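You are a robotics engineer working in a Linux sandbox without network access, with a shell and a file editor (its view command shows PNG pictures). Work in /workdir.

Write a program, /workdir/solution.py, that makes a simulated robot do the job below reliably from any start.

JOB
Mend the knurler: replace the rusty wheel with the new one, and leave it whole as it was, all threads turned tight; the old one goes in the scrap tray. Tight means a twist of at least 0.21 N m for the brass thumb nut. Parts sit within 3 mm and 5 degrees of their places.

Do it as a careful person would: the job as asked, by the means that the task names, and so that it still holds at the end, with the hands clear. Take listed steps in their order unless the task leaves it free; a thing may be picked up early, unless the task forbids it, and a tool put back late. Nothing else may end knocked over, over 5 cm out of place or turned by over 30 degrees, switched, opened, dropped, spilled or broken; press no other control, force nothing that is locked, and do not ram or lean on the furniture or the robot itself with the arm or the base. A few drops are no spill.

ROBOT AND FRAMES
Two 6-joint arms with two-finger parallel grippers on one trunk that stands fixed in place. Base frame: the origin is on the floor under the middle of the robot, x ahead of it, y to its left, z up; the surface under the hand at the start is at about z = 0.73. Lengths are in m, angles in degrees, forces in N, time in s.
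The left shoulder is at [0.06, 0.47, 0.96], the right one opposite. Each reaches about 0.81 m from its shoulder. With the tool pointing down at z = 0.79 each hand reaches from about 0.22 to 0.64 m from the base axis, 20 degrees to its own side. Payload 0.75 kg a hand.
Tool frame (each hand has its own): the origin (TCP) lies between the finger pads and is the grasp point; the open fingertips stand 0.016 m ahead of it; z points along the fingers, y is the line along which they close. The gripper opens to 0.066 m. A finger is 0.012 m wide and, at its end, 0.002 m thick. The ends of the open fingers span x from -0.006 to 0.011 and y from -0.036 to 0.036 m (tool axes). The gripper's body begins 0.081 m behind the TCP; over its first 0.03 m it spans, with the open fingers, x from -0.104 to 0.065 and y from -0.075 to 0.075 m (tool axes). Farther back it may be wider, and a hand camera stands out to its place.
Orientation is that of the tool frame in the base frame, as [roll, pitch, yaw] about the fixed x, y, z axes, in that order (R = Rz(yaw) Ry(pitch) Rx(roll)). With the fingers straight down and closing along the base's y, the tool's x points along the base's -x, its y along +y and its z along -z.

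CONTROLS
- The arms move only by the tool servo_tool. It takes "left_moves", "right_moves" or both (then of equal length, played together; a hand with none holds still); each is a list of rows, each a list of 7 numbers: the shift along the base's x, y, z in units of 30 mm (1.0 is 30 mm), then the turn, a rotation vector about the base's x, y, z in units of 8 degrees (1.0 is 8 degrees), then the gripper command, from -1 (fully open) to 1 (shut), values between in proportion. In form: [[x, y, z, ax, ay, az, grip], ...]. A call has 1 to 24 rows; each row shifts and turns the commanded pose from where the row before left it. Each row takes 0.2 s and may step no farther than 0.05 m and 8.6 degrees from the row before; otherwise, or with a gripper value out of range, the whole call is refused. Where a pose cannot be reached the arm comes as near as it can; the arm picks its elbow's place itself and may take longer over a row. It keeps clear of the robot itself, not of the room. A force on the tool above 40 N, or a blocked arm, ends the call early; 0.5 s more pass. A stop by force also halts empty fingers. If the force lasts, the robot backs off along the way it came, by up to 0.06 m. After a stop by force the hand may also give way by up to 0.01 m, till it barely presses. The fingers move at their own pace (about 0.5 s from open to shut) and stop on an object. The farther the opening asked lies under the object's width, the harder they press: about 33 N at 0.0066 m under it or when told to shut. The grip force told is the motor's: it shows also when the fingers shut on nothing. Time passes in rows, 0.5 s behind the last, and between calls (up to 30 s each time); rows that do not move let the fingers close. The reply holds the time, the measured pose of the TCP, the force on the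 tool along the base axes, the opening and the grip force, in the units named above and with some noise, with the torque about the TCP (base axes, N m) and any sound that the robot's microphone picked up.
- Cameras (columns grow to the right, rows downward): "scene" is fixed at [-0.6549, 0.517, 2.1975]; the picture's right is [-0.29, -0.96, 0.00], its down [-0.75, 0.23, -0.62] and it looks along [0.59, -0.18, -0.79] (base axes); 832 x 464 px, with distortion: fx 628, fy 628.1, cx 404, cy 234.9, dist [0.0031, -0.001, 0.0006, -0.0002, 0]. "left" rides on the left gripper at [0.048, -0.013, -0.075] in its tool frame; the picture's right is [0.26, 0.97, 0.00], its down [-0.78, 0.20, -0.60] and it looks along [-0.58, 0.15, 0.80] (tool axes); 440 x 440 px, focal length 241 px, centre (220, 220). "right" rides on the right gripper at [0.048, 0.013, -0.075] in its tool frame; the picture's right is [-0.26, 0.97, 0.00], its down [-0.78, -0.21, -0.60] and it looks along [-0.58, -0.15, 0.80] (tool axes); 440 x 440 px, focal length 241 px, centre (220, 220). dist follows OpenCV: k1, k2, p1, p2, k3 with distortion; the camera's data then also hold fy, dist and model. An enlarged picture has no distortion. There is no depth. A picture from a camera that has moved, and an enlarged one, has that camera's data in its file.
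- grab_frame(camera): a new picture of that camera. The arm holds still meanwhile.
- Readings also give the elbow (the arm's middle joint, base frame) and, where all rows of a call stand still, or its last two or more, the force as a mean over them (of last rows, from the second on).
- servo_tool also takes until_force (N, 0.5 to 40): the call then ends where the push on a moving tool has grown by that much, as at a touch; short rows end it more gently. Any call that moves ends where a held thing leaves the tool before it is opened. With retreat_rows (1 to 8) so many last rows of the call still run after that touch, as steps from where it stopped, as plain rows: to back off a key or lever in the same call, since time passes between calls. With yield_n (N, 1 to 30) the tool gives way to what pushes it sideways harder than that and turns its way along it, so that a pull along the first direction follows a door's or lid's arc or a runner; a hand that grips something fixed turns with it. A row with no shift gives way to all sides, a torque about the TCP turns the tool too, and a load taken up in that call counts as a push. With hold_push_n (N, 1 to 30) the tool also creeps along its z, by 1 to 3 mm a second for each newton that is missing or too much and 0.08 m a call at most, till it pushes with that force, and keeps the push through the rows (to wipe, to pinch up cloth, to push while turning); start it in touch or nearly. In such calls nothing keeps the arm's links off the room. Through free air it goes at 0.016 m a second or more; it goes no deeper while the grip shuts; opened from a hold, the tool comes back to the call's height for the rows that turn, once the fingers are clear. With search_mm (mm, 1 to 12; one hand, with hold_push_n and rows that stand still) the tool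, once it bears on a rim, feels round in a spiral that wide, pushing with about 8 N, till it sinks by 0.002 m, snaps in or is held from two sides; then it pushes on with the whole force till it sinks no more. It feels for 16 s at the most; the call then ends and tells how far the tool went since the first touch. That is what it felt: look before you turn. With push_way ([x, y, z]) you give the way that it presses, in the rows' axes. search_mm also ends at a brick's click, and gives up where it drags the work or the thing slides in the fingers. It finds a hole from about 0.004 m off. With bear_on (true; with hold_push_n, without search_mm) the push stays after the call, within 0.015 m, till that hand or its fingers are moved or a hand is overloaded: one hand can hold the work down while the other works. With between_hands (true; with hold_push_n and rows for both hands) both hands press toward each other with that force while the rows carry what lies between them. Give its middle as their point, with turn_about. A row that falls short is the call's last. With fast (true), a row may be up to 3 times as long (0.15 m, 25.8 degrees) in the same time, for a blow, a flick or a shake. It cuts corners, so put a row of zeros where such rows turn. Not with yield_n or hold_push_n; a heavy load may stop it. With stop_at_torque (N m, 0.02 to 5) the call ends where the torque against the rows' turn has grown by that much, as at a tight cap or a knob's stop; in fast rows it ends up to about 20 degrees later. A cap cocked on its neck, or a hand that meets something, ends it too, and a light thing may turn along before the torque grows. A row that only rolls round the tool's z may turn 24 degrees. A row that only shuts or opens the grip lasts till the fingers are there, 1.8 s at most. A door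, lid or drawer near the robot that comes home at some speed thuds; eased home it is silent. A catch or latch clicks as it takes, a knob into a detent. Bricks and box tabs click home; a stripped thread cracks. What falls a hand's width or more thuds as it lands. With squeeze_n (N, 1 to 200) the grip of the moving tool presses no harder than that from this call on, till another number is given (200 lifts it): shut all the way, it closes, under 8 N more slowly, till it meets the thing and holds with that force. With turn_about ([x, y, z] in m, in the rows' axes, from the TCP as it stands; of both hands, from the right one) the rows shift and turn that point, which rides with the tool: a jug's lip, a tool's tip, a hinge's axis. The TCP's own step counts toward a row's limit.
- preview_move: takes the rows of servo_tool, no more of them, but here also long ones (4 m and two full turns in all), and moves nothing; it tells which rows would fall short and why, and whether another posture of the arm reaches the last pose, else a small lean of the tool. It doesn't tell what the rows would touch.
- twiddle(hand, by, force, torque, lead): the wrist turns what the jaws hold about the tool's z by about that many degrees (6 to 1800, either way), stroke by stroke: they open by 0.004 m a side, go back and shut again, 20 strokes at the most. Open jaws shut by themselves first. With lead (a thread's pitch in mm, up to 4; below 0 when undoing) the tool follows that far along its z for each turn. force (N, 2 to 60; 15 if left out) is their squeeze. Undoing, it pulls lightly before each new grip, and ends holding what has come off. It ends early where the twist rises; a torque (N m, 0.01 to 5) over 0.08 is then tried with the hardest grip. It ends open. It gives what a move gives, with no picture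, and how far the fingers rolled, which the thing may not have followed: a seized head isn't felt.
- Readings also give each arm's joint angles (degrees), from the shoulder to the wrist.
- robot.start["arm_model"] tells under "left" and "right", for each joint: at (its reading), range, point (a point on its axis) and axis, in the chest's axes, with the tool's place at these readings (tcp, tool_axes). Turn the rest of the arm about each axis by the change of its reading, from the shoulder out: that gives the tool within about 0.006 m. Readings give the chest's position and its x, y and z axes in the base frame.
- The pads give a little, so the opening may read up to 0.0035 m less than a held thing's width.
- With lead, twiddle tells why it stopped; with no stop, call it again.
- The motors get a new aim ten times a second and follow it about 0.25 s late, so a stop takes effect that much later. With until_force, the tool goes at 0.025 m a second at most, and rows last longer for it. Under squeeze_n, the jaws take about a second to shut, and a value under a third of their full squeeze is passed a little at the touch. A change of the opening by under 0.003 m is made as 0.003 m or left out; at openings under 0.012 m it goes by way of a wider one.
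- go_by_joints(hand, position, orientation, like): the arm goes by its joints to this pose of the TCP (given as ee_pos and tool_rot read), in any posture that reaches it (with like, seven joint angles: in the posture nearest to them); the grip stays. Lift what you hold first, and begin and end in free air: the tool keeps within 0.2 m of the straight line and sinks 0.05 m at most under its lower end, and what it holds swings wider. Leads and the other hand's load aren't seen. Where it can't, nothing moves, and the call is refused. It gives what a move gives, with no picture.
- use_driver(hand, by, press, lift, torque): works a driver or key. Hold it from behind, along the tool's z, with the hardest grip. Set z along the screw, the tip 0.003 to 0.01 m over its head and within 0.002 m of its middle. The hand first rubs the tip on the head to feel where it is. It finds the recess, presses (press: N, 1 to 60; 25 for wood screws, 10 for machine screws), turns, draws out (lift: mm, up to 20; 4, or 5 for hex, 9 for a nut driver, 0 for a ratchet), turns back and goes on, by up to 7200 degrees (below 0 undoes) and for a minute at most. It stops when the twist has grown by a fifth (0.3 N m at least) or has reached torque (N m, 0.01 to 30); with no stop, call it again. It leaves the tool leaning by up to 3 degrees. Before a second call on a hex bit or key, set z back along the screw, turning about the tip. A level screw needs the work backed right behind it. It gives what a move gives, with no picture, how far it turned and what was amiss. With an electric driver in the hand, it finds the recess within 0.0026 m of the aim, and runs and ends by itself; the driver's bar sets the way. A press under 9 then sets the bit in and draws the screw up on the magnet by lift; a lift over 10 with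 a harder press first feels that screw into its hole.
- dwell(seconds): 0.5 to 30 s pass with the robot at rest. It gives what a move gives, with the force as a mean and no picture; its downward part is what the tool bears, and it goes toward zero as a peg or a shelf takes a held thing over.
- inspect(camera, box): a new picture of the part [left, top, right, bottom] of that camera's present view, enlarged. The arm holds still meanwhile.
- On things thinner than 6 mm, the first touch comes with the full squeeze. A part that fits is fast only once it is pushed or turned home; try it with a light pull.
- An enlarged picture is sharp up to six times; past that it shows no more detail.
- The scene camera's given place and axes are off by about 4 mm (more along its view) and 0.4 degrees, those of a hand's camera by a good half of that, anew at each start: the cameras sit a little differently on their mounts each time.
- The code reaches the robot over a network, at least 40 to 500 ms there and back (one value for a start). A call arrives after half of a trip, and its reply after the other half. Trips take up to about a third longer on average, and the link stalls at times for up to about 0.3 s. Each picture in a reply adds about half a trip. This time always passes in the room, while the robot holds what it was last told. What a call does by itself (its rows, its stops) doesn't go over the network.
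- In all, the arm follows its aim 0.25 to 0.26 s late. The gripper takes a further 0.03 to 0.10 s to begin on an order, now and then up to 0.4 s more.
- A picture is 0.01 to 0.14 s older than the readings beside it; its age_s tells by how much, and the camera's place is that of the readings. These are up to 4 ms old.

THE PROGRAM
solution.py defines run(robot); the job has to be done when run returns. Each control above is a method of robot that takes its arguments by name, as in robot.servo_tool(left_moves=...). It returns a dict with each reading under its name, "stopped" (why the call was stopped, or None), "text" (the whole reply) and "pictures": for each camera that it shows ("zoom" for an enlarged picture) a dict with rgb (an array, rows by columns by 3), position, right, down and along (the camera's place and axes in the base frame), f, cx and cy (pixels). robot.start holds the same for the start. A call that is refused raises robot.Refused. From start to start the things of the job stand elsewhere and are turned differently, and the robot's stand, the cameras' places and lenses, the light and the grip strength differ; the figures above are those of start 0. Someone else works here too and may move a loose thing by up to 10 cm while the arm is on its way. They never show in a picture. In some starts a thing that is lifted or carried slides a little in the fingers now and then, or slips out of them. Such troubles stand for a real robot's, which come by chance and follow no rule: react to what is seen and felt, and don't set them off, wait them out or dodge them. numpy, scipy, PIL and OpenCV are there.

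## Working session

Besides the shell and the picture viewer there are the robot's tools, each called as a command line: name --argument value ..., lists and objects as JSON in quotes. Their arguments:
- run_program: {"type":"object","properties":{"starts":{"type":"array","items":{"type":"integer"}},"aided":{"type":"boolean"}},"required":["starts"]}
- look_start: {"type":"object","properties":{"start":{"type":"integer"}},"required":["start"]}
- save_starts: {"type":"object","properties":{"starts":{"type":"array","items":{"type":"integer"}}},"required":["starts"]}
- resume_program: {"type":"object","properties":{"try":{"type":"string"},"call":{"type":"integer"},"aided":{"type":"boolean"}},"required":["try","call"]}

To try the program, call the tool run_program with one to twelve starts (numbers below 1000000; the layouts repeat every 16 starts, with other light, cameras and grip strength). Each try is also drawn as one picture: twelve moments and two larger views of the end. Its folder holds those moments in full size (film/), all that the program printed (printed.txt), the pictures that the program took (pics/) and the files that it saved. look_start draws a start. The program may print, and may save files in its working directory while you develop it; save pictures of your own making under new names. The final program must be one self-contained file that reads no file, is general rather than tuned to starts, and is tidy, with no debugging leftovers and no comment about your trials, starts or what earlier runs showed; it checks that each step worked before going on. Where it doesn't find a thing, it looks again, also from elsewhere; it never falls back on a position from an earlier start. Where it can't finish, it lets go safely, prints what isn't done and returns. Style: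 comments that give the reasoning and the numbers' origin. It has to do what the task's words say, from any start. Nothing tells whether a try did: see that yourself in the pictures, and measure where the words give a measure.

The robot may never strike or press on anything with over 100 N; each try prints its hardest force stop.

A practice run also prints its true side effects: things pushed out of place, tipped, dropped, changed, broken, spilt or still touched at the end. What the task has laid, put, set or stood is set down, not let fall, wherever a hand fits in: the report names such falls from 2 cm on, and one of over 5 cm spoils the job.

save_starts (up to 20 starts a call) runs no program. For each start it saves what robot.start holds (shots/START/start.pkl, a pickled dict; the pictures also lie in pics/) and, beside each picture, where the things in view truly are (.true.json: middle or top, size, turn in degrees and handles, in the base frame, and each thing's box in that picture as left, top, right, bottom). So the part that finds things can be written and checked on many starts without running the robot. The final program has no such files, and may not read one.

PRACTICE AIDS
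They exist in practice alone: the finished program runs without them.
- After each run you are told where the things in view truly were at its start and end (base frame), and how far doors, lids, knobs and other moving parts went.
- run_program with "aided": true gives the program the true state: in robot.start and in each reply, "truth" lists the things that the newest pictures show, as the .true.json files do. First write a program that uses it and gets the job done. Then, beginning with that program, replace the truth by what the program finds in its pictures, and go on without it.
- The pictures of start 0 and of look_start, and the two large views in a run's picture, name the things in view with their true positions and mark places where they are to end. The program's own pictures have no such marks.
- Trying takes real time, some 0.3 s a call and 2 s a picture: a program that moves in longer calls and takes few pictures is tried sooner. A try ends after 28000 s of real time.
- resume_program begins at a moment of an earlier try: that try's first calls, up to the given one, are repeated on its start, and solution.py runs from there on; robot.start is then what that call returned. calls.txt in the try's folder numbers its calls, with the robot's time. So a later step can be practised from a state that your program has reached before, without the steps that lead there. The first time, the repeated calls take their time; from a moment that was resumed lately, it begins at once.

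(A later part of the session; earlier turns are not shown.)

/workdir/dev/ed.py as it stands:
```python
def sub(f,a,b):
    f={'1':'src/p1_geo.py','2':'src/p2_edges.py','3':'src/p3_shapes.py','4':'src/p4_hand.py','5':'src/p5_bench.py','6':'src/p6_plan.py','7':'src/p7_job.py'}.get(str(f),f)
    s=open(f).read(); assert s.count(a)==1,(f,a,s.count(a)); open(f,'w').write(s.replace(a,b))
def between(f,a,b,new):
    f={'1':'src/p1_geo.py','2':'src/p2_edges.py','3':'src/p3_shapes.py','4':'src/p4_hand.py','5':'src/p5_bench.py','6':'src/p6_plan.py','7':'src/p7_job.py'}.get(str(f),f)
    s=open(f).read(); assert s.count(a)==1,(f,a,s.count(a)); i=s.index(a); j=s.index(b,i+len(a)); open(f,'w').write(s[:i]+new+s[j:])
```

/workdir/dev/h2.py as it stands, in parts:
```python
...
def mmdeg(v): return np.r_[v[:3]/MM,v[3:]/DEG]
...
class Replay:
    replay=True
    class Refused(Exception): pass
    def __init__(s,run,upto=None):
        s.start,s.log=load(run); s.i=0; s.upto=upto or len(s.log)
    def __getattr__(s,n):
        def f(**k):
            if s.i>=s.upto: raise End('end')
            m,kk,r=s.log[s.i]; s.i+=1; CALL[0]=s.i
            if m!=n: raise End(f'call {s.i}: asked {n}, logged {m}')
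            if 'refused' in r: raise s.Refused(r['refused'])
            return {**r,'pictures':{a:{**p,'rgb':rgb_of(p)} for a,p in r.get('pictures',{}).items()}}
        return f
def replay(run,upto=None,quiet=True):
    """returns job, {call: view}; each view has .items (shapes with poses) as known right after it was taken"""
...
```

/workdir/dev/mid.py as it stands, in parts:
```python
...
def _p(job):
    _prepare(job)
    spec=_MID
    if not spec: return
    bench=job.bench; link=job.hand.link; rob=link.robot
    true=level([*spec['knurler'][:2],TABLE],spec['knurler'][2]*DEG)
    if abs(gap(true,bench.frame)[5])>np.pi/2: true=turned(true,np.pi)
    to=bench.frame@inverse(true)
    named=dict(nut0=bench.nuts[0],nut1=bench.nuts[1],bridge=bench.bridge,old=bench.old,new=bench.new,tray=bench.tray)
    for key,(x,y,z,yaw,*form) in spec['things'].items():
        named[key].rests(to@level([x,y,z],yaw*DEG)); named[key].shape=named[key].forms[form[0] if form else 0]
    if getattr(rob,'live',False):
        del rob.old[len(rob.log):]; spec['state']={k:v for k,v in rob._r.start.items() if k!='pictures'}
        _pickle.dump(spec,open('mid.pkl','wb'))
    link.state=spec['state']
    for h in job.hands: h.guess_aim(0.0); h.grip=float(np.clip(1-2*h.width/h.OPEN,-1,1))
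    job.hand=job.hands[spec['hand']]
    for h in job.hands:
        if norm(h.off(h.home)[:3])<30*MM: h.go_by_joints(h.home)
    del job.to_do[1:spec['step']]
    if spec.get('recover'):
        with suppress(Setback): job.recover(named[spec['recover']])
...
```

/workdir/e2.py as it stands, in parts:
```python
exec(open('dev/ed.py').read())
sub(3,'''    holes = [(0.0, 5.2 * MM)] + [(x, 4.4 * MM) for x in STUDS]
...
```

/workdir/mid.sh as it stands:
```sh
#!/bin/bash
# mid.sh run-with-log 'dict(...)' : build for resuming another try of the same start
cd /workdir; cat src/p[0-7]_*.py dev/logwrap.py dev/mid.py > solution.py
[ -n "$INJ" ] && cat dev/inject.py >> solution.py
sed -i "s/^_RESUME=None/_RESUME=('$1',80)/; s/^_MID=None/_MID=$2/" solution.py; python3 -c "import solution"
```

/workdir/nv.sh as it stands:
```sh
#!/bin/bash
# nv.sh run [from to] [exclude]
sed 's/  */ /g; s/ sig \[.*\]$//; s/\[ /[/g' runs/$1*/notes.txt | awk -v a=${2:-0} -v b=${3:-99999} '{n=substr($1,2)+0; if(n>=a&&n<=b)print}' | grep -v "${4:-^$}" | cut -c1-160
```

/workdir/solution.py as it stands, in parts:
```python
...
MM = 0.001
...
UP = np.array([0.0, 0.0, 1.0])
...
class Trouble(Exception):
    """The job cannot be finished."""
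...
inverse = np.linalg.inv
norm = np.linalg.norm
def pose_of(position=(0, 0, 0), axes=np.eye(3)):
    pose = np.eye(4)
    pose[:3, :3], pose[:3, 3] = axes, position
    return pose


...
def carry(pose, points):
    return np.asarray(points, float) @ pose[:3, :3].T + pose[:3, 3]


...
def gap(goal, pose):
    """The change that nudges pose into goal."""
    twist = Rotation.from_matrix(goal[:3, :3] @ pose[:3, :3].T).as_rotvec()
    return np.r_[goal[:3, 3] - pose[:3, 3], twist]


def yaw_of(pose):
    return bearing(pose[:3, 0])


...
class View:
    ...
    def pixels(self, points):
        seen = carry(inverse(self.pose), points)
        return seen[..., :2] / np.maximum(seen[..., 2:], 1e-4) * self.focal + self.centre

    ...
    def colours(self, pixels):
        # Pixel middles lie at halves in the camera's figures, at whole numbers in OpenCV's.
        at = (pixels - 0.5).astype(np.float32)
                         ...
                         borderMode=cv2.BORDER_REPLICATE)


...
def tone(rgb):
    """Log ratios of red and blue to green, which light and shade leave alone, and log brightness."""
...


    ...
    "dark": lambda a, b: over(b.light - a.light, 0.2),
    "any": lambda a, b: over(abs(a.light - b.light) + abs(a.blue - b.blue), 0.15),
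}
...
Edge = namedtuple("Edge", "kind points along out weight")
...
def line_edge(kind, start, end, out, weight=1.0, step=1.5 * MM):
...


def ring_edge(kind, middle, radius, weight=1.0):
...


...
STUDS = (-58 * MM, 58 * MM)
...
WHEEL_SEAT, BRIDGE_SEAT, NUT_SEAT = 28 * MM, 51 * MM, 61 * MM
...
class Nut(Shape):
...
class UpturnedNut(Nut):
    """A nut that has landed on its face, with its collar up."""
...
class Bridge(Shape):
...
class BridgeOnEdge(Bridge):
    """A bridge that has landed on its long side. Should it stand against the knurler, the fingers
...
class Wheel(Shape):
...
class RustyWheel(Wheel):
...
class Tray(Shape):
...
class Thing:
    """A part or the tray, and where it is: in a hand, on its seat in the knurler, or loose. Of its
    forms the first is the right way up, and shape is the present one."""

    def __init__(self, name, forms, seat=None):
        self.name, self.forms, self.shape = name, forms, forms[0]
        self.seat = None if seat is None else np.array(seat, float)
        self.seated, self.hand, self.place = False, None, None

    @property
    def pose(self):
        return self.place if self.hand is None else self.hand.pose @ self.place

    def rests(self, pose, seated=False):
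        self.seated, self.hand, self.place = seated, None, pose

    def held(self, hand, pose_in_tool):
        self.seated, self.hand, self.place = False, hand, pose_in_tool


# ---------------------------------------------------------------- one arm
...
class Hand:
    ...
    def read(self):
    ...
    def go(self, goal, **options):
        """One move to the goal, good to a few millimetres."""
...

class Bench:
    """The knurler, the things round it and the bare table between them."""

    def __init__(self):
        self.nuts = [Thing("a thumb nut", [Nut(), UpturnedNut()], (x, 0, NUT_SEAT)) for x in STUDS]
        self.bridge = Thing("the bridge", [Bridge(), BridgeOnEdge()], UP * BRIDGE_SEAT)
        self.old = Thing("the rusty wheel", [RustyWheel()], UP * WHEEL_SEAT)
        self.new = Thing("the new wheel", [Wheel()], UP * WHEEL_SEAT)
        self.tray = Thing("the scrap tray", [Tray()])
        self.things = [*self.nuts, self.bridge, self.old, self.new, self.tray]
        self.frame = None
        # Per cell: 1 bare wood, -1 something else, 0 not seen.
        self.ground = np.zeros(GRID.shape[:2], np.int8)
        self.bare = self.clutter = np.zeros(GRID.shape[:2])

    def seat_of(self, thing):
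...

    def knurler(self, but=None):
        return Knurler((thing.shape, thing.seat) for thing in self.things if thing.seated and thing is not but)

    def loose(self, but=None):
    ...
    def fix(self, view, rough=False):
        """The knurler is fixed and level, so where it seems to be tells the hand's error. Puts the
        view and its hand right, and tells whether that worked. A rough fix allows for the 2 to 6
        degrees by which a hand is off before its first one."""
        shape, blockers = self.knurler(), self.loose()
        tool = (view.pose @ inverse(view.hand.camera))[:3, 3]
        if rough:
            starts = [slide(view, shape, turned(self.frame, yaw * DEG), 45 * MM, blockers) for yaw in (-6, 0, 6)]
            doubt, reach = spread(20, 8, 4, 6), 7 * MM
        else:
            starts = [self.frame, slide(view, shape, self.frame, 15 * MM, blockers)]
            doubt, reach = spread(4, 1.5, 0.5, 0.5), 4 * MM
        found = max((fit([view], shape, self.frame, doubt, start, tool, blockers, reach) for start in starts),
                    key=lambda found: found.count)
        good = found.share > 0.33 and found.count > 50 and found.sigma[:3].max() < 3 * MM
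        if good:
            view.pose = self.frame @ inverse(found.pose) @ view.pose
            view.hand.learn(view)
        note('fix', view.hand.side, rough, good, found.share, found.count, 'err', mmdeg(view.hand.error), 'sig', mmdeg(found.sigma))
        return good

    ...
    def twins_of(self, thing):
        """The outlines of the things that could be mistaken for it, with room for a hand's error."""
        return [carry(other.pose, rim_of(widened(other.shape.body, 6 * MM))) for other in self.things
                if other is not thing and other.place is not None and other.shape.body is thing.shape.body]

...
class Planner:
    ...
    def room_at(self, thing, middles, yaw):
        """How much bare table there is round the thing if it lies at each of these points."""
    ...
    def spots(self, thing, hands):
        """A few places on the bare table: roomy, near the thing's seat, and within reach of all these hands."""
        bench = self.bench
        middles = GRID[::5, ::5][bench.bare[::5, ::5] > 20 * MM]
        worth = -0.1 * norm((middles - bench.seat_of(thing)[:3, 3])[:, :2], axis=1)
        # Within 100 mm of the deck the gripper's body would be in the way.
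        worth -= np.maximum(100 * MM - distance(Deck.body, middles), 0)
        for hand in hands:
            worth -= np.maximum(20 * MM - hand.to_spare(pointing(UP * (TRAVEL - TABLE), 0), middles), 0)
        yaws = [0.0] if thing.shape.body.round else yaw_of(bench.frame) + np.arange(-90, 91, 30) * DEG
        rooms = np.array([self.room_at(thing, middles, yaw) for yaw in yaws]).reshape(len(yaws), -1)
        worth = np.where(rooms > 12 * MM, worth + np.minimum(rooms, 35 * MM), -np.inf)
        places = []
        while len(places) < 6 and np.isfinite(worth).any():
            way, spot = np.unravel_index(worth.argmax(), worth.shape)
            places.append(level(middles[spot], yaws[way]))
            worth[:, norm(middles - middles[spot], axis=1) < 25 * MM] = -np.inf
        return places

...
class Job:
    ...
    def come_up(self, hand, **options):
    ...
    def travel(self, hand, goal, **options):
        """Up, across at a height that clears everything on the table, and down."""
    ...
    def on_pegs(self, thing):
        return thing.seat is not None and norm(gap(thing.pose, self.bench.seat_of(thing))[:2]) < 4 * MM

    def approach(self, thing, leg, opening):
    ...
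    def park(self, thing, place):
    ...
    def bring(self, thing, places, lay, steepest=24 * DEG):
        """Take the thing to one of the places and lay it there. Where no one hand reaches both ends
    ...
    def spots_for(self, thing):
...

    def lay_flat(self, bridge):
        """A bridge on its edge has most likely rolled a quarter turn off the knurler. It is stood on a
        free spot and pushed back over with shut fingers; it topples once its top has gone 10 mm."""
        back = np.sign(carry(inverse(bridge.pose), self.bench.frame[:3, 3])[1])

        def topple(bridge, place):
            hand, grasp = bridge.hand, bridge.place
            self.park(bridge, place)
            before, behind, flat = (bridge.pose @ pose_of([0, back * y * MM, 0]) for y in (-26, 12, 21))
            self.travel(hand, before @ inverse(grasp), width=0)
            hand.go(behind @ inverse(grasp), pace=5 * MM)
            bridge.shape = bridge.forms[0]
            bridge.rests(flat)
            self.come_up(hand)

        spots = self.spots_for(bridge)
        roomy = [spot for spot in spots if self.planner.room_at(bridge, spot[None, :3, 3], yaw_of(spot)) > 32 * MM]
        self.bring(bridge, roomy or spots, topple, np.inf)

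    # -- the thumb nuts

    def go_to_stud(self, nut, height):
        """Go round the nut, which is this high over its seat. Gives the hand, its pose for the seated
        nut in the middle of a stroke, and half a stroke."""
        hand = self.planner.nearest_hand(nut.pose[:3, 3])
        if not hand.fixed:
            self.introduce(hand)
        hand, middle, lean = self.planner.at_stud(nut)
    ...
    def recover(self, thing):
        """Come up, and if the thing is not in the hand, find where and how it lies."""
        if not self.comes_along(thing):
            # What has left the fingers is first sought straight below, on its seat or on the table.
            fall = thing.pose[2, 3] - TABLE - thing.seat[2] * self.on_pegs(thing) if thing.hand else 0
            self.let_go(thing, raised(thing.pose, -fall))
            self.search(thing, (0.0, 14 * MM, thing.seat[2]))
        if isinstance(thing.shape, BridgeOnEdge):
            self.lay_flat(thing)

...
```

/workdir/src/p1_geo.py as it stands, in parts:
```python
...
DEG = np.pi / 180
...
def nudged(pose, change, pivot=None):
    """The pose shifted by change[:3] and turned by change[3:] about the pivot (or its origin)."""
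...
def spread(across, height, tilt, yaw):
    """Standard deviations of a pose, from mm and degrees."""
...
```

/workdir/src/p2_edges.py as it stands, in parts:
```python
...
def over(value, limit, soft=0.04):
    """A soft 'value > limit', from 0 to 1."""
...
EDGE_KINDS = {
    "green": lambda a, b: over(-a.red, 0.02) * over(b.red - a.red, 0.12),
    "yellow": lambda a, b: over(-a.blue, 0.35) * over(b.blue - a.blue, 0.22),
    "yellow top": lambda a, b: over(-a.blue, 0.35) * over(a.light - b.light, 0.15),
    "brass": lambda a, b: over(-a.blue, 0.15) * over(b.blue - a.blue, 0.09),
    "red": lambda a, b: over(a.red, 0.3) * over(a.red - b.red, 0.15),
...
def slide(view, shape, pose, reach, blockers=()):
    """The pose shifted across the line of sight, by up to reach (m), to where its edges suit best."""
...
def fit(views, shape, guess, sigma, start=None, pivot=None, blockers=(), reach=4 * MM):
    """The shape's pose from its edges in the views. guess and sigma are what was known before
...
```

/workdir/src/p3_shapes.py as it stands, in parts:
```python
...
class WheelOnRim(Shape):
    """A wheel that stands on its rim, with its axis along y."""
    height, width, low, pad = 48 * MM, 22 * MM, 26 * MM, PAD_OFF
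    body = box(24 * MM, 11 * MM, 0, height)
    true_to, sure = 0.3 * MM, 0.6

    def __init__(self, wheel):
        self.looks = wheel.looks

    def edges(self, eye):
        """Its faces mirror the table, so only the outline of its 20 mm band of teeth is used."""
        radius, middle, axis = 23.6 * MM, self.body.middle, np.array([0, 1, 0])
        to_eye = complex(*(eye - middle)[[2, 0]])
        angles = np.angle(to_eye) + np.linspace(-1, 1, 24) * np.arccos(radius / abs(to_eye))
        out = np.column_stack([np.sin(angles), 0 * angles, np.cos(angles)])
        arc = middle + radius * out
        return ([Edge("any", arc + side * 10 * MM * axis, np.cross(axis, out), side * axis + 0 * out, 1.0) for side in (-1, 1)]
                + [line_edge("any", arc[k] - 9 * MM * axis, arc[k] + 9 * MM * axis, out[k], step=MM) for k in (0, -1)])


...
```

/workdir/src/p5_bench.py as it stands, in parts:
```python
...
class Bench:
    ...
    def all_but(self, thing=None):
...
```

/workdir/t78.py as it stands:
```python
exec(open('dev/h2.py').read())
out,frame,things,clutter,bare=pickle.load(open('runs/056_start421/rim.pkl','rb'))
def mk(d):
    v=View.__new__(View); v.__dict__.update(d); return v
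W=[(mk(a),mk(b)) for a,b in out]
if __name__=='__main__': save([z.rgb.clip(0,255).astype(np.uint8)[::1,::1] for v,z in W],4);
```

```bash
cd /workdir && python3 - <<'E'
exec(open('dev/ed.py').read())
sub(3,'    true_to, sure = 0.3 * MM, 0.6\n','    true_to, sure = 0.3 * MM, 0.7\n')
sub(3,'''        return ([Edge("any", arc + side * 10 * MM * axis, np.cross(axis, out), side * axis + 0 * out, 1.0) for side in (-1, 1)]
                + [line_edge("any", arc[k] - 9 * MM * axis, arc[k] + 9 * MM * axis, out[k], step=MM) for k in (0, -1)])
''','''        sides = [Edge("any", arc + 10 * MM * way, np.cross(axis, out), np.tile(way, (24, 1)), 1.0)
                 for way in (-axis, axis)]
        ends = [line_edge("any", arc[k] - 9 * MM * axis, arc[k] + 9 * MM * axis, out[k], step=MM) for k in (0, -1)]
        return sides + ends
''')
between(3,'''    """A part or the tray, and where it is''','''    @property
    def pose(self):''','''    """A part or the tray, and where it is: in a hand, on its seat in the knurler, or loose. Of its
    forms the first is the right way up, and shape is the present one; it can only have taken another
    once it has been held."""

    def __init__(self, name, shape, fallen=None, seat=None):
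        self.name, self.shape, self.fallen, self.forms = name, shape, fallen, [shape]
        self.seat = None if seat is None else np.array(seat, float)
        self.seated, self.hand, self.place = False, None, None

''')
sub(3,'''        self.seated, self.hand, self.place = False, hand, pose_in_tool
''','''        self.seated, self.hand, self.place = False, hand, pose_in_tool
        self.forms[1:] = [self.fallen]
''')
between(5,'        self.nuts = [Thing(','        self.things = [','''        self.nuts = [Thing("a thumb nut", Nut(), UpturnedNut(), (x, 0, NUT_SEAT)) for x in STUDS]
        self.bridge = Thing("the bridge", Bridge(), BridgeOnEdge(), UP * BRIDGE_SEAT)
        self.old = Thing("the rusty wheel", RustyWheel(), WheelOnRim(RustyWheel()), UP * WHEEL_SEAT)
        self.new = Thing("the new wheel", Wheel(), WheelOnRim(Wheel()), UP * WHEEL_SEAT)
        self.tray = Thing("the scrap tray", Tray())
''')
sub(5,'and other.shape.body is thing.shape.body]','and other.forms[0].body is thing.forms[0].body]')
sub(5,'''class Bench:
''','''def has_hole(view, shape, pose):
    """The bore of a loose nut or wheel shows at under 0.4 of its face's brightness; a lid or a label has none."""
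    rings = [ring_edge("any", UP * shape.height, radius * MM).points for radius in (2.5, 7)]
    bore, face = np.median(tone(view.colours(view.pixels(carry(pose, rings)))).light, axis=1)
    return bore - face < np.log(0.6)


class Bench:
''')
sub(5,'''    def knurler(self, but''','''    def on_pegs(self, thing, pose):
        return norm(gap(pose, self.seat_of(thing))[:2]) < 4 * MM

    def knurler(self, but''')
sub(5,'''        if good:
            thing.shape = shape
''','''        if good and shape.body.round and not self.on_pegs(thing, found.pose):
            good = has_hole(view, shape, found.pose)
        if good:
            thing.shape = shape
''')
sub(7,'''        return thing.seat is not None and norm(gap(thing.pose, self.bench.seat_of(thing))[:2]) < 4 * MM
''','''        return self.bench.on_pegs(thing, thing.pose)
''')
between(7,'    def lay_flat(self, bridge):','    # -- the thumb nuts','''    def lay_flat(self, thing):
        """The bridge or a wheel that stands on its edge has most likely rolled a quarter turn off the
        knurler. It is stood on a free spot and pushed back over with shut fingers; it topples once its
        top has gone about as far as it is thick."""
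        shape, back = thing.shape, np.sign(carry(inverse(thing.pose), self.bench.frame[:3, 3])[1])

        def topple(thing, place):
            hand, grasp = thing.hand, thing.place
            self.park(thing, place)
            steps = -shape.width / 2 - 21 * MM, 12 * MM, (shape.width + shape.height) / 2
            before, behind, flat = (thing.pose @ pose_of([0, back * y, 0]) for y in steps)
            self.travel(hand, before @ inverse(grasp), width=0)
            hand.go(behind @ inverse(grasp), pace=5 * MM)
            thing.shape = thing.forms[0]
            thing.rests(flat)
            self.come_up(hand)

        spots = self.spots_for(thing)
        roomy = [spot for spot in spots if self.planner.room_at(thing, spot[None, :3, 3], yaw_of(spot)) > shape.height]
        self.bring(thing, roomy or spots, topple, np.inf)

''')
sub(7,'if isinstance(thing.shape, BridgeOnEdge):','if isinstance(thing.shape, (BridgeOnEdge, WheelOnRim)):')
sub(6,'worth + np.minimum(rooms, 35 * MM), -np.inf)','worth + np.minimum(rooms, max(35 * MM, thing.shape.height + 3 * MM)), -np.inf)')
s=open('dev/mid.py').read()
s=s.replace("named[key].shape=named[key].forms[form[0] if form else 0]","named[key].forms[1:]=[named[key].fallen] if key!='tray' else []; named[key].shape=named[key].forms[form[0] if form else 0]")
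open('dev/mid.py','w').write(s)
E
grep -n "forms" src/*.py | cut -c1-150
./mid.sh 055_start421 "dict(knurler=(.419,.115,-45),hand=0,step=5,recover='new',things=dict(nut0=(.31,.224,.73,0),nut1=(.4,.273,.73,0),bridge=(.495,.181,.73,-48),old=(.547,-.037,.734,0),new=(.419,.115,.758,45)))" && cat >> solution.py <<'E'
_pi=Job.put_in
def _stop(self,thing):
    if thing is self.bench.bridge: raise Trouble('enough')
    _pi(self,thing)
Job.put_in=_stop
E
```

```text
src/p3_shapes.py:257:    forms the first is the right way up, and shape is the present one; it can only have taken another
src/p3_shapes.py:261:        self.name, self.shape, self.fallen, self.forms = name, shape, fallen, [shape]
src/p3_shapes.py:274:        self.forms[1:] = [self.fallen]
src/p5_bench.py:142:                if other is not thing and other.place is not None and other.forms[0].body is thing.forms[0].body]
src/p5_bench.py:156:            for shape, start in product(thing.forms, starts):
src/p5_bench.py:182:        outlines = {shape.height: shape for shape in reversed(thing.forms)}.values()
src/p7_job.py:101:                thing.shape = thing.forms[0]
src/p7_job.py:365:            thing.shape = thing.forms[0]
src/p7_job.py:419:        giver, upright = nut.hand, nut.forms[0]
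src/p7_job.py:541:        if nut.shape is not nut.forms[0]:
```

resume_program --try "055_start421" --call 279

```text
start 421: the program ran to its end; ended at 470 s after 64 calls; force stops 0; side effects: none; picture: runs/057_start421/film.png
truly, at the start (base frame, m): new wheel middle [0.383, 0.004, 0.741], turned -108.0 degrees; yellow bridge middle [0.419, 0.115, 0.786], turned -45.0 degrees; brass thumb nut middle [0.378, 0.156, 0.799], turned -45.0 degrees; brass thumb nut middle [0.46, 0.074, 0.799], turned -45.0 degrees; rusty wheel middle [0.419, 0.115, 0.769], turned -45.0 degrees; scrap tray top [0.546, -0.032, 0.734], turned 126.0 degrees; scrap tray middle [0.546, -0.032, 0.745], turned -54.0 degrees; black lids middle [0.21, 0.337, 0.738], turned -45.0 degrees; leaflet middle [0.628, 0.3, 0.863], turned -49.0 degrees; sample box right side middle [0.126, 0.381, 0.731], turned to 0.0 degrees (shut 90.0, open 0.0); sample box right back ear middle [0.197, 0.451, 0.731], turned to 0.0 degrees (shut 90.0, open 0.0); sample box right lid wing middle [0.259, 0.528, 0.731], turned to 0.0 degrees (shut 90.0, open 0.0)
truly, at the end (base frame, m): new wheel middle [0.419, 0.114, 0.769], turned 30.0 degrees; yellow bridge middle [0.495, 0.181, 0.735], turned -48.0 degrees; brass thumb nut middle [0.31, 0.224, 0.738], turned -89.0 degrees; brass thumb nut middle [0.4, 0.273, 0.738], turned -74.0 degrees; rusty wheel middle [0.547, -0.037, 0.745], turned -107.0 degrees; scrap tray top [0.546, -0.032, 0.734], turned 126.0 degrees; black lids middle [0.21, 0.337, 0.738], turned -45.0 degrees; sample box right back ear middle [0.197, 0.451, 0.731], turned to 0.0 degrees (shut 90.0, open 0.0); sample box right lid wing middle [0.259, 0.528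, 0.731], turned to 0.0 degrees (shut 90.0, open 0.0); sample box right side middle [0.126, 0.381, 0.731], turned to 0.0 degrees (shut 90.0, open 0.0); sample box back wall middle [0.112, 0.536, 0.731], turned to -0.0 degrees (shut 90.0, open 0.0); sample box lid middle [0.179, 0.604, 0.731], turned to 0.0 degrees (shut 90.0, open 0.0); leaflet middle [0.628, 0.3, 0.863], turned -49.0 degrees
truly, parts that move: sample box right side turns from 90 (shut) to 0 (open) degrees: 0 at the start, 0 to 0 on the way, 0 at the end; sample box right back ear turns from 90 (shut) to 0 (open) degrees: 0 at the start, 0 to 0 on the way, 0 at the end; sample box right lid wing turns from 90 (shut) to 0 (open) degrees: 0 at the start, 0 to 0 on the way, 0 at the end; sample box back wall turns from 90 (shut) to 0 (open) degrees: -0 at the start, -0 to -0 on the way, -0 at the end; sample box lid turns from 90 (shut) to 0 (open) degrees: 0 at the start, 0 to 0 on the way, 0 at the end; sample box lid flap turns from 90 (shut) to 0 (open) degrees: 0 at the start, 0 to 0 on the way, 0 at the end
Stopped: enough. Not done: put back the bridge, screw on the first thumb nut, screw on the second thumb nut.
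```

```bash
cd /workdir && ./nv.sh 057 22 999 "fix" | cut -c1-130 | head -40
```

```text
[22] check the new wheel WheelOnRim 0.6903 70 [2.1 5.56 -3.07 0.08 0.09 -1.47]
[23] check the new wheel Wheel 0.06245 14 [10.05 -6.29 0.9 -0.05 -0.07 0. ]
[24] check the new wheel Wheel 0.1622 28 [2.04 11.28 4.97 0.01 -0.13 -0. ]
[25] check the new wheel Wheel 0.259 37 [-3.62 7.44 -2.96 -0.26 0. -0.66]
[26] check the new wheel Wheel 0.1489 20 [-0.29 1.63 -0.6 0.05 0.06 -0. ]
[27] check the new wheel Wheel 0.1213 14 [-2.73 -4.26 -0.14 -0.02 -0.01 0. ]
[28] check the new wheel WheelOnRim 0.7167 71 [3.14 4.26 3.25 -0.05 -0.06 0.74]
[28] leg the new wheel left 0.6329 lean 0 True take 48.74 put [-208.66 57.03 0. ] -14.84
[30] check the new wheel WheelOnRim 0.7225 69 [2.15 3.82 -8.95 0. -0.02 -0.71]
[34] grip the new wheel left 0.0218 [0.3 -0. 1.14 0. 0.36 0. ] 33.9
[35] lifted 0.0218 [1.85 -0.75 2.23 -0.94 -0.78 0.18] [1.4, -1.5, -6.1]
[38] held the new wheel 0.3971 30 [-2.9 -0.08 -0.02 -0.08 0.63 -0. ]
[40] press 4 {} None [1.8, -0.1, -0.3] 0.0218
[40] down the new wheel [1.46 0.52 8.65 -0.17 0.2 -0.3 ]
[47] leg the new wheel left 0.1514 lean 0 True take -45 put [-0. 0. 28.] -45
[50] check the new wheel Wheel 0.9451 108 [-3.66 2.63 -0.67 -0.05 0.07 0. ]
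[56] grip the new wheel left 0.0462 [0.2 0. -1.57 0. 0.15 0. ] 32.9
[57] lifted 0.0462 [-0.01 -0. -0.47 -0.24 0.28 -0.15] [0.5, -1.7, -6.2]
[60] held the new wheel 0.7165 80 [0.88 0.1 -0.92 0.31 0.39 -0. ]
[63] close [0.13 -0.27 0.68 0.37 0.35 0.02]
[69] lined T [-0.36 0.25 1.62 0.72 0.06 0.09]
[70] peck [0.46 0.12 -1.4 0.57 -0.22 -0.3 ] [-0.1, 0.2, -1.3]
[71] press 12 {} None [-3.3, 4.2, 11.4] 0.0462
[71] sink [0.63 -0.54 0.88 0.36 -0.44 -0.4 ]
[77] check the new wheel Wheel 0.9393 99 [0.64 0.66 0.61 0.59 -0.32 -0. ]
[77] GAVE UP enough Traceback (most recent call last):
[79] real 80 s cpu 10 clock [470.2]
```

```bash
cd /workdir && cat > t81.py <<'E'
src=open('t78.py').read(); __name__='x'; exec(src)
job,V=replay('057_start421')
b=Bench(); b.frame=frame
for t,(p,se) in zip(b.things,things): t.rests(p,se)
true=b.new.pose
Z=[z for v,z in W]+[V[22],V[28],V[30]]
EDGE_KINDS['tint']=lambda a,b: over(abs(a.red-b.red)+abs(a.blue-b.blue),0.15)
e0=WheelOnRim.edges; rng=np.random.default_rng(0)
S=[[nudged(true,rng.normal(size=6)*[5*MM,5*MM,2*MM,0,0,4*DEG]) for _ in range(4)] for z in Z]
for kinds in (('any','any'),('any','tint'),('tint','tint')):
    WheelOnRim.edges=lambda s,eye:[e._replace(kind=kinds[k//2]) for k,e in enumerate(e0(s,eye))]
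    sh=WheelOnRim(Wheel()); print(kinds); A=[]
    for z,ss in zip(Z,S):
        F=[fit([z],sh,s,spread(8,4,0.7,6),slide(z,sh,s,15*MM,b.all_but(b.new)),carry(s,UP*sh.height),b.all_but(b.new),3*MM) for s in ss]
        A.append([[f.share,*mmdeg(gap(f.pose,true))[[0,1,2,5]]] for f in F])
    A=np.array(A); print(' share',A[...,0].min(1),A[...,0].mean()); print(' rms',np.sqrt((A[...,1:]**2).mean((0,1))),'max',abs(A[...,1:]).max((0,1)))
E
python3 t81.py
```

```text
Traceback (most recent call last):
  File "/workdir/t81.py", line 2, in <module>
    job,V=replay('057_start421')
          ~~~~~~^^^^^^^^^^^^^^^^
  File "<string>", line 33, in replay
  File "<string>", line 1945, in mend
  File "<string>", line 17, in _p
TypeError: 'function' object does not support item deletion
```

```bash
cd /workdir && sed -i 's/^    replay=True$/    replay=True; live=False/' dev/h2.py && python3 t81.py
```

```text
replay ended: End('end') 79
('any', 'any')
 share [0.88 0.7  0.76 0.48 0.89 0.79 0.72 0.7  0.71 0.69 0.89] 0.8280216438718018
 rms [1.51 2.16 4.11 1.59] max [ 2.92  5.9  10.79  3.39]
('any', 'tint')
 share [0.86 0.75 0.77 0.71 0.79 0.79 0.76 0.7  0.78 0.78 0.87] 0.8164771651349486
 rms [1.17 1.91 2.74 1.18] max [2.63 3.92 5.37 2.84]
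('tint', 'tint')
 share [0.51 0.7  0.5  0.5  0.52 0.53 0.63 0.54 0.52 0.57 0.61] 0.6026209381740698
 rms [1.32 2.01 3.34 1.12] max [3.36 4.28 6.17 3.8 ]
```

```bash
cd /workdir && python3 - <<'E'
exec(open('dev/ed.py').read())
sub(2,'''    "any": lambda''','''    "tint": lambda a, b: over(abs(a.red - b.red) + abs(a.blue - b.blue), 0.15),
    "any": lambda''')
sub(3,'ends = [line_edge("any", arc[k]','ends = [line_edge("tint", arc[k]')
sub(3,'''        ends = [line_edge("tint"''','''        # Every tooth is a step in brightness, so the band's ends are told by colour.
        ends = [line_edge("tint"''')
sub(3,'0.3 * MM, 0.7\n','0.3 * MM, 0.65\n')
E
tail -1 runs/055_start420/calls.txt
./mid.sh 055_start420 "dict(knurler=(.377,-.015,-90),hand=0,step=3,recover='bridge',things=dict(nut1=(.291,.124,.73,0),nut0=(.476,-.223,.73,0),bridge=(.222,.007,.73,-96)))" && cat >> solution.py <<'E'
def _stop(self,thing): raise Trouble('enough')
Job.throw_out=_stop
E
```

```text
293 379.1 s servo_tool
```

resume_program --try "055_start420" --call 293

```text
start 420: the program ran to its end; ended at 496 s after 66 calls; force stops 0; side effects: none; picture: runs/058_start420/film.png
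truly, at the start (base frame, m): new wheel middle [0.367, 0.175, 0.741], turned -91.0 degrees; yellow bridge middle [0.377, -0.015, 0.786], turned -90.0 degrees; brass thumb nut middle [0.377, 0.043, 0.799], turned -90.0 degrees; brass thumb nut middle [0.377, -0.073, 0.799], turned -90.0 degrees; rusty wheel middle [0.377, -0.015, 0.769], turned -90.0 degrees; scrap tray top [0.338, -0.191, 0.734], turned 60.0 degrees; scrap tray middle [0.338, -0.191, 0.745], turned -120.0 degrees; black lids middle [0.387, 0.29, 0.738], turned -90.0 degrees; stirrers middle [0.262, 0.29, 0.738], turned -6.0 degrees; sample box right side middle [0.358, 0.38, 0.731], turned to 0.0 degrees (shut 90.0, open 0.0); leaflet middle [0.625, 0.0, 0.863], turned -94.0 degrees; sample box right front ear middle [0.256, 0.38, 0.731], turned to -0.0 degrees (shut 90.0, open 0.0); sample box right back ear middle [0.458, 0.38, 0.731], turned to 0.0 degrees (shut 90.0, open 0.0)
truly, at the end (base frame, m): new wheel middle [0.367, 0.175, 0.741], turned -91.0 degrees; yellow bridge middle [0.275, -0.035, 0.735], turned -92.0 degrees; brass thumb nut middle [0.291, 0.124, 0.738], turned -75.0 degrees; brass thumb nut middle [0.476, -0.223, 0.738], turned -169.0 degrees; rusty wheel middle [0.377, -0.015, 0.769], turned -90.0 degrees; scrap tray top [0.338, -0.191, 0.734], turned 60.0 degrees; sample box right front ear middle [0.256, 0.38, 0.731], turned to -0.0 degrees (shut 90.0, open 0.0); stirrers middle [0.262, 0.29, 0.738], turned -6.0 degrees; sample box right side middle [0.358, 0.38, 0.731], turned to 0.0 degrees (shut 90.0, open 0.0); sample box front wall middle [0.258, 0.5, 0.731], turned to -0.0 degrees (shut 90.0, open 0.0); sample box wall top middle [0.231, 0.5, 0.731], turned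 to -0.0 degrees (shut 90.0, open 0.0); sample box inner wall middle [0.205, 0.5, 0.731], turned to 0.0 degrees (shut 90.0, open 0.0); sample box middle [0.358, 0.5, 0.731], turned -90.0 degrees; black lids middle [0.387, 0.29, 0.738], turned -90.0 degrees; blue plug middle [0.405, -0.494, 0.737], turned 180.0 degrees; red plug middle [0.445, -0.458, 0.737], turned 180.0 degrees
truly, parts that move: sample box right side turns from 90 (shut) to 0 (open) degrees: 0 at the start, 0 to 0 on the way, 0 at the end; sample box right front ear turns from 90 (shut) to 0 (open) degrees: -0 at the start, -0 to -0 on the way, -0 at the end; sample box right back ear turns from 90 (shut) to 0 (open) degrees: 0 at the start, 0 to 0 on the way, 0 at the end; sample box front wall turns from 90 (shut) to 0 (open) degrees: -0 at the start, -0 to -0 on the way, -0 at the end; sample box wall top turns from 90 (shut) to 0 (open) degrees: -0 at the start, -0 to -0 on the way, -0 at the end; sample box inner wall turns from 90 (shut) to 0 (open) degrees: 0 at the start, 0 to 0 on the way, 0 at the end; sample box back wall turns from 90 (shut) to 0 (open) degrees: -0 at the start, -0 to -0 on the way, -0 at the end
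Trying again: the bridge had to be drawn clear first
Trying again: the bridge had to be drawn clear first
Trying again: the bridge no longer lies as it did
Stopped: enough. Not done: lay the rusty wheel in the tray, put in the new wheel, put back the bridge, screw on the first thumb nut, screw on the second thumb nut.
```

```bash
cd /workdir && ./nv.sh 058 22 999 "fix" | cut -c1-130 | head -40
```

```text
[24] check the bridge Bridge 0.8637 125 [-15.88 2.83 -1.33 -0.04 0.07 -0.09]
[28] check the bridge Bridge 0.9628 414 [13.14 -0.98 0.48 1. 0.51 1.82]
[30] check the bridge Bridge 0.9628 406 [0.48 -0.88 0.74 -0.01 -0.06 0.06]
[32] press 4 {} None [-2.9, 8.4, 9.3] 0
[32] drag [-0.27 1.5 2.61 -0.06 -0.03 -0.39] [35. 0. 0.]
[33] dragged [-25.17 7.1 2.91 0.44 -0.48 0.34] [-6.6, 7.5, 7.6]
[35] SETBACK the bridge had to be drawn clear first
[40] check the bridge Bridge 0.9507 412 [-19.53 -0.81 -0.2 -1.06 0.13 1.52]
[44] check the bridge Bridge 0.9628 414 [10.04 -0.91 -0.24 0.77 0.01 1.68]
[48] press 4 {} None [-1.1, 5.2, 8.5] 0
[48] drag [-1.38 1.88 1.54 1. 0.07 -0.27] [17.5 -30.31 0. ]
[49] dragged [-15.58 30.78 1.34 1.01 -0.29 0.4 ] [-4.5, 10.4, 7.9]
[51] SETBACK the bridge had to be drawn clear first
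[57] check the bridge Bridge 0.7035 342 [10.42 15.64 1.99 0.55 -1.6 -1.2 ]
[57] leg the bridge left 0.6753 lean 0 True take -90.71 put [-32.88 -92.77 0. ] -88.52
[61] check the bridge Bridge 0.3339 90 [-14.25 -6.38 5.85 -0.3 0.39 0.13]
[61] SETBACK the bridge no longer lies as it did
[67] check the bridge Bridge 0.9086 384 [0.53 -0.34 -1.32 -0.02 -0.81 -0.19]
[67] leg the bridge right 0.8445 lean 0 True take -90.89 put [17.1 -94.06 0. ] -88.52
[70] check the bridge Bridge 0.5662 155 [-2.81 -8.31 -0.57 -0.58 0.44 2.38]
[73] grip the bridge right 0.0317 [-0.17 -0. -1.09 0. -0.92 0. ] 32.9
[74] lifted 0.0317 [1.17 -0.17 3.87 0.54 -0.33 -0.16] [-0.3, -0.2, -4.5]
[77] held the bridge 0.8657 183 [-0.04 -0.08 0.15 0.06 -0.15 -0.18]
[79] press 4 {} None [-0.6, -4.0, 5.4] 0.0317
[79] down the bridge [-0.31 -1.51 -0.35 -0.24 -0.04 0.7 ]
[82] GAVE UP enough Traceback (most recent call last):
[84] real 151 s cpu 16 clock [495.8]
```

```bash
cd /workdir && ls && cat final.sh && wc -l src/*.py && cat src/p0_doc.py src/p1_geo.py
```

```text
__pycache__
build.sh
dev
drops.pkl
e1.py
e2.py
edge86.pkl
final.sh
h1.pkl
h2.pkl
h3.pkl
h4.pkl
mid.sh
mont.py
nv.sh
old
pics
pk.py
pp.py
reach.py
replay.py
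rim346.pkl
runs
shots
solution.py
src
start0
summ.py
t1.py
t10.py
t11.py
t12.py
t13.py
t14.py
t15.py
t16.py
t17.py
t18.py
t19.py
t2.py
t20.py
t21.py
t22.py
t23.py
t24.py
t25.py
t26.py
t27.py
t28.py
t29.py
t3.py
t30.py
t31.py
t32.py
t33.py
t34.py
t35.py
t36.py
t37.py
t38.py
t39.py
t4.py
t40.py
t41.py
t42.py
t43.py
t44.py
t45.py
t46.py
t47.py
t48.py
t49.py
t5.py
t50.py
t51.py
t52.py
t53.py
t54.py
t55.py
t56.py
t57.py
t58.py
t59.py
t6.py
t60.py
t61.py
t62.py
t63.py
t64.py
t65.py
t66.py
t67.py
t68.py
t7.py
t70.py
t71.py
t72.py
t73.py
t74.py
t75.py
t76.py
t77.py
t78.py
t79.py
t8.py
t80.py
t81.py
t9.py
v012.pkl
v013.pkl
#!/bin/bash
# final.sh : the sources without the logging lines
cd /workdir; cat src/p[0-7]_*.py | grep -v "^ *note(" > ${1:-solution.py}; python3 -m py_compile ${1:-solution.py}
    7 src/p0_doc.py
  151 src/p1_geo.py
  202 src/p2_edges.py
  275 src/p3_shapes.py
  335 src/p4_hand.py
  245 src/p5_bench.py
  162 src/p6_plan.py
  595 src/p7_job.py
 1972 total
"""Mend the knurler: take off its two thumb nuts and the bridge, lay the rusty wheel in the scrap
tray, put the new wheel on the axle, put the bridge back and turn the nuts tight.

The hands are read some millimetres and degrees off, more than the parts' holes allow. So before each
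fine step a hand's camera fits the edges of the fixed knurler, which gives that hand's error there.
Each step is checked by sight or touch, and begun anew if a part has slipped or has been moved.
"""
import copy
from collections import namedtuple
from contextlib import suppress
from itertools import product

import cv2
import numpy as np
from scipy.spatial.transform import Rotation

MM = 0.001
DEG = np.pi / 180
UP = np.array([0.0, 0.0, 1.0])


class Setback(Exception):
    """A step went wrong, and can be begun anew."""


class Trouble(Exception):
    """The job cannot be finished."""


# ---------------------------------------------------------------- poses (4 x 4 matrices)

inverse = np.linalg.inv
norm = np.linalg.norm


def pose_of(position=(0, 0, 0), axes=np.eye(3)):
    pose = np.eye(4)
    pose[:3, :3], pose[:3, 3] = axes, position
    return pose


def turn(vector):
    return Rotation.from_rotvec(vector).as_matrix()


def level(position, yaw=0.0):
    return pose_of(position, turn(UP * yaw))


def raised(pose, height):
    return pose_of(UP * height) @ pose


def turned(pose, angle):
    """The pose turned about its own z."""
    return pose @ level((0, 0, 0), angle)


def carry(pose, points):
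    return np.asarray(points, float) @ pose[:3, :3].T + pose[:3, 3]


def nudged(pose, change, pivot=None):
    """The pose shifted by change[:3] and turned by change[3:] about the pivot (or its origin)."""
    pivot = pose[:3, 3] if pivot is None else pivot
    axes = turn(change[3:])
    return pose_of(pivot + change[:3] - axes @ pivot, axes) @ pose


def gap(goal, pose):
    """The change that nudges pose into goal."""
    twist = Rotation.from_matrix(goal[:3, :3] @ pose[:3, :3].T).as_rotvec()
    return np.r_[goal[:3, 3] - pose[:3, 3], twist]


def yaw_of(pose):
    return bearing(pose[:3, 0])


def bearing(way):
    return np.arctan2(way[1], way[0])


def tilt_of(pose):
    return np.arccos(np.clip(pose[2, 2], -1, 1))


def wrapped(angle, period=2 * np.pi):
    return (angle + period / 2) % period - period / 2


def unit(vectors):
    return vectors / (norm(vectors, axis=-1, keepdims=True) + 1e-12)


def square_up(axes):
    left, _, right = np.linalg.svd(axes)
    return left @ right


def pointing(position, yaw, lean=0.0):
    """A tool pose with the fingers down. The camera looks towards yaw, and the fingertips lean
    that way too. The lean is about the closing line, so the pads stay upright."""
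    return pose_of(position, turn(UP * yaw) @ turn([0, np.pi - lean, 0]))


def spread(across, height, tilt, yaw):
    """Standard deviations of a pose, from mm and degrees."""
    return np.array([across * MM, across * MM, height * MM, tilt * DEG, tilt * DEG, yaw * DEG])


# ---------------------------------------------------------------- solids

# A box (half its size) or an upright cylinder (radius, radius, half its height).
Solid = namedtuple("Solid", "round middle half")


def box(half_x, half_y, bottom, top, x=0.0, y=0.0):
    return Solid(False, np.array([x, y, (bottom + top) / 2]), np.array([half_x, half_y, (top - bottom) / 2]))


def cylinder(radius, bottom, top, x=0.0, y=0.0):
    return box(radius, radius, bottom, top, x, y)._replace(round=True)


def widened(solid, margin):
    return solid._replace(half=solid.half + [margin, margin, 0])


def distance(solid, points):
    """From the solid's surface to each point; below zero inside."""
    off = abs(points - solid.middle)
    if solid.round:
        off = np.stack([norm(off[..., :2], axis=-1), 0 * off[..., 1], off[..., 2]], -1)
    off = off - solid.half
    return norm(np.maximum(off, 0), axis=-1) + np.minimum(off.max(-1), 0)


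def rim_of(solid):
    """Points round the solid's bottom and top."""
    angle = np.arange(16) * np.pi / 8
    ring = np.column_stack([np.cos(angle), np.sin(angle)])
    if not solid.round:
        ring /= abs(ring).max(1, keepdims=True)
    return solid.middle + solid.half * [[*point, z] for z in (-1, 1) for point in ring]


def hides(solid, points, eye):
    """Which of the points lie behind the solid, seen from eye (all in the solid's frame)."""
    start, way = points - solid.middle, eye - points + 1e-9
    first, second = (-solid.half - start) / way, (solid.half - start) / way
    enter = np.maximum(np.minimum(first, second).max(1), 0)
    leave = np.minimum(np.maximum(first, second).min(1), 1)
    if not solid.round:
        return enter < leave
    nearest = -(start[:, :2] * way[:, :2]).sum(1) / (way[:, :2] ** 2).sum(1)
    passing = start[:, :2] + np.clip(nearest, enter, leave)[:, None] * way[:, :2]
    return (enter < leave) & (norm(passing, axis=1) < solid.half[0])
```

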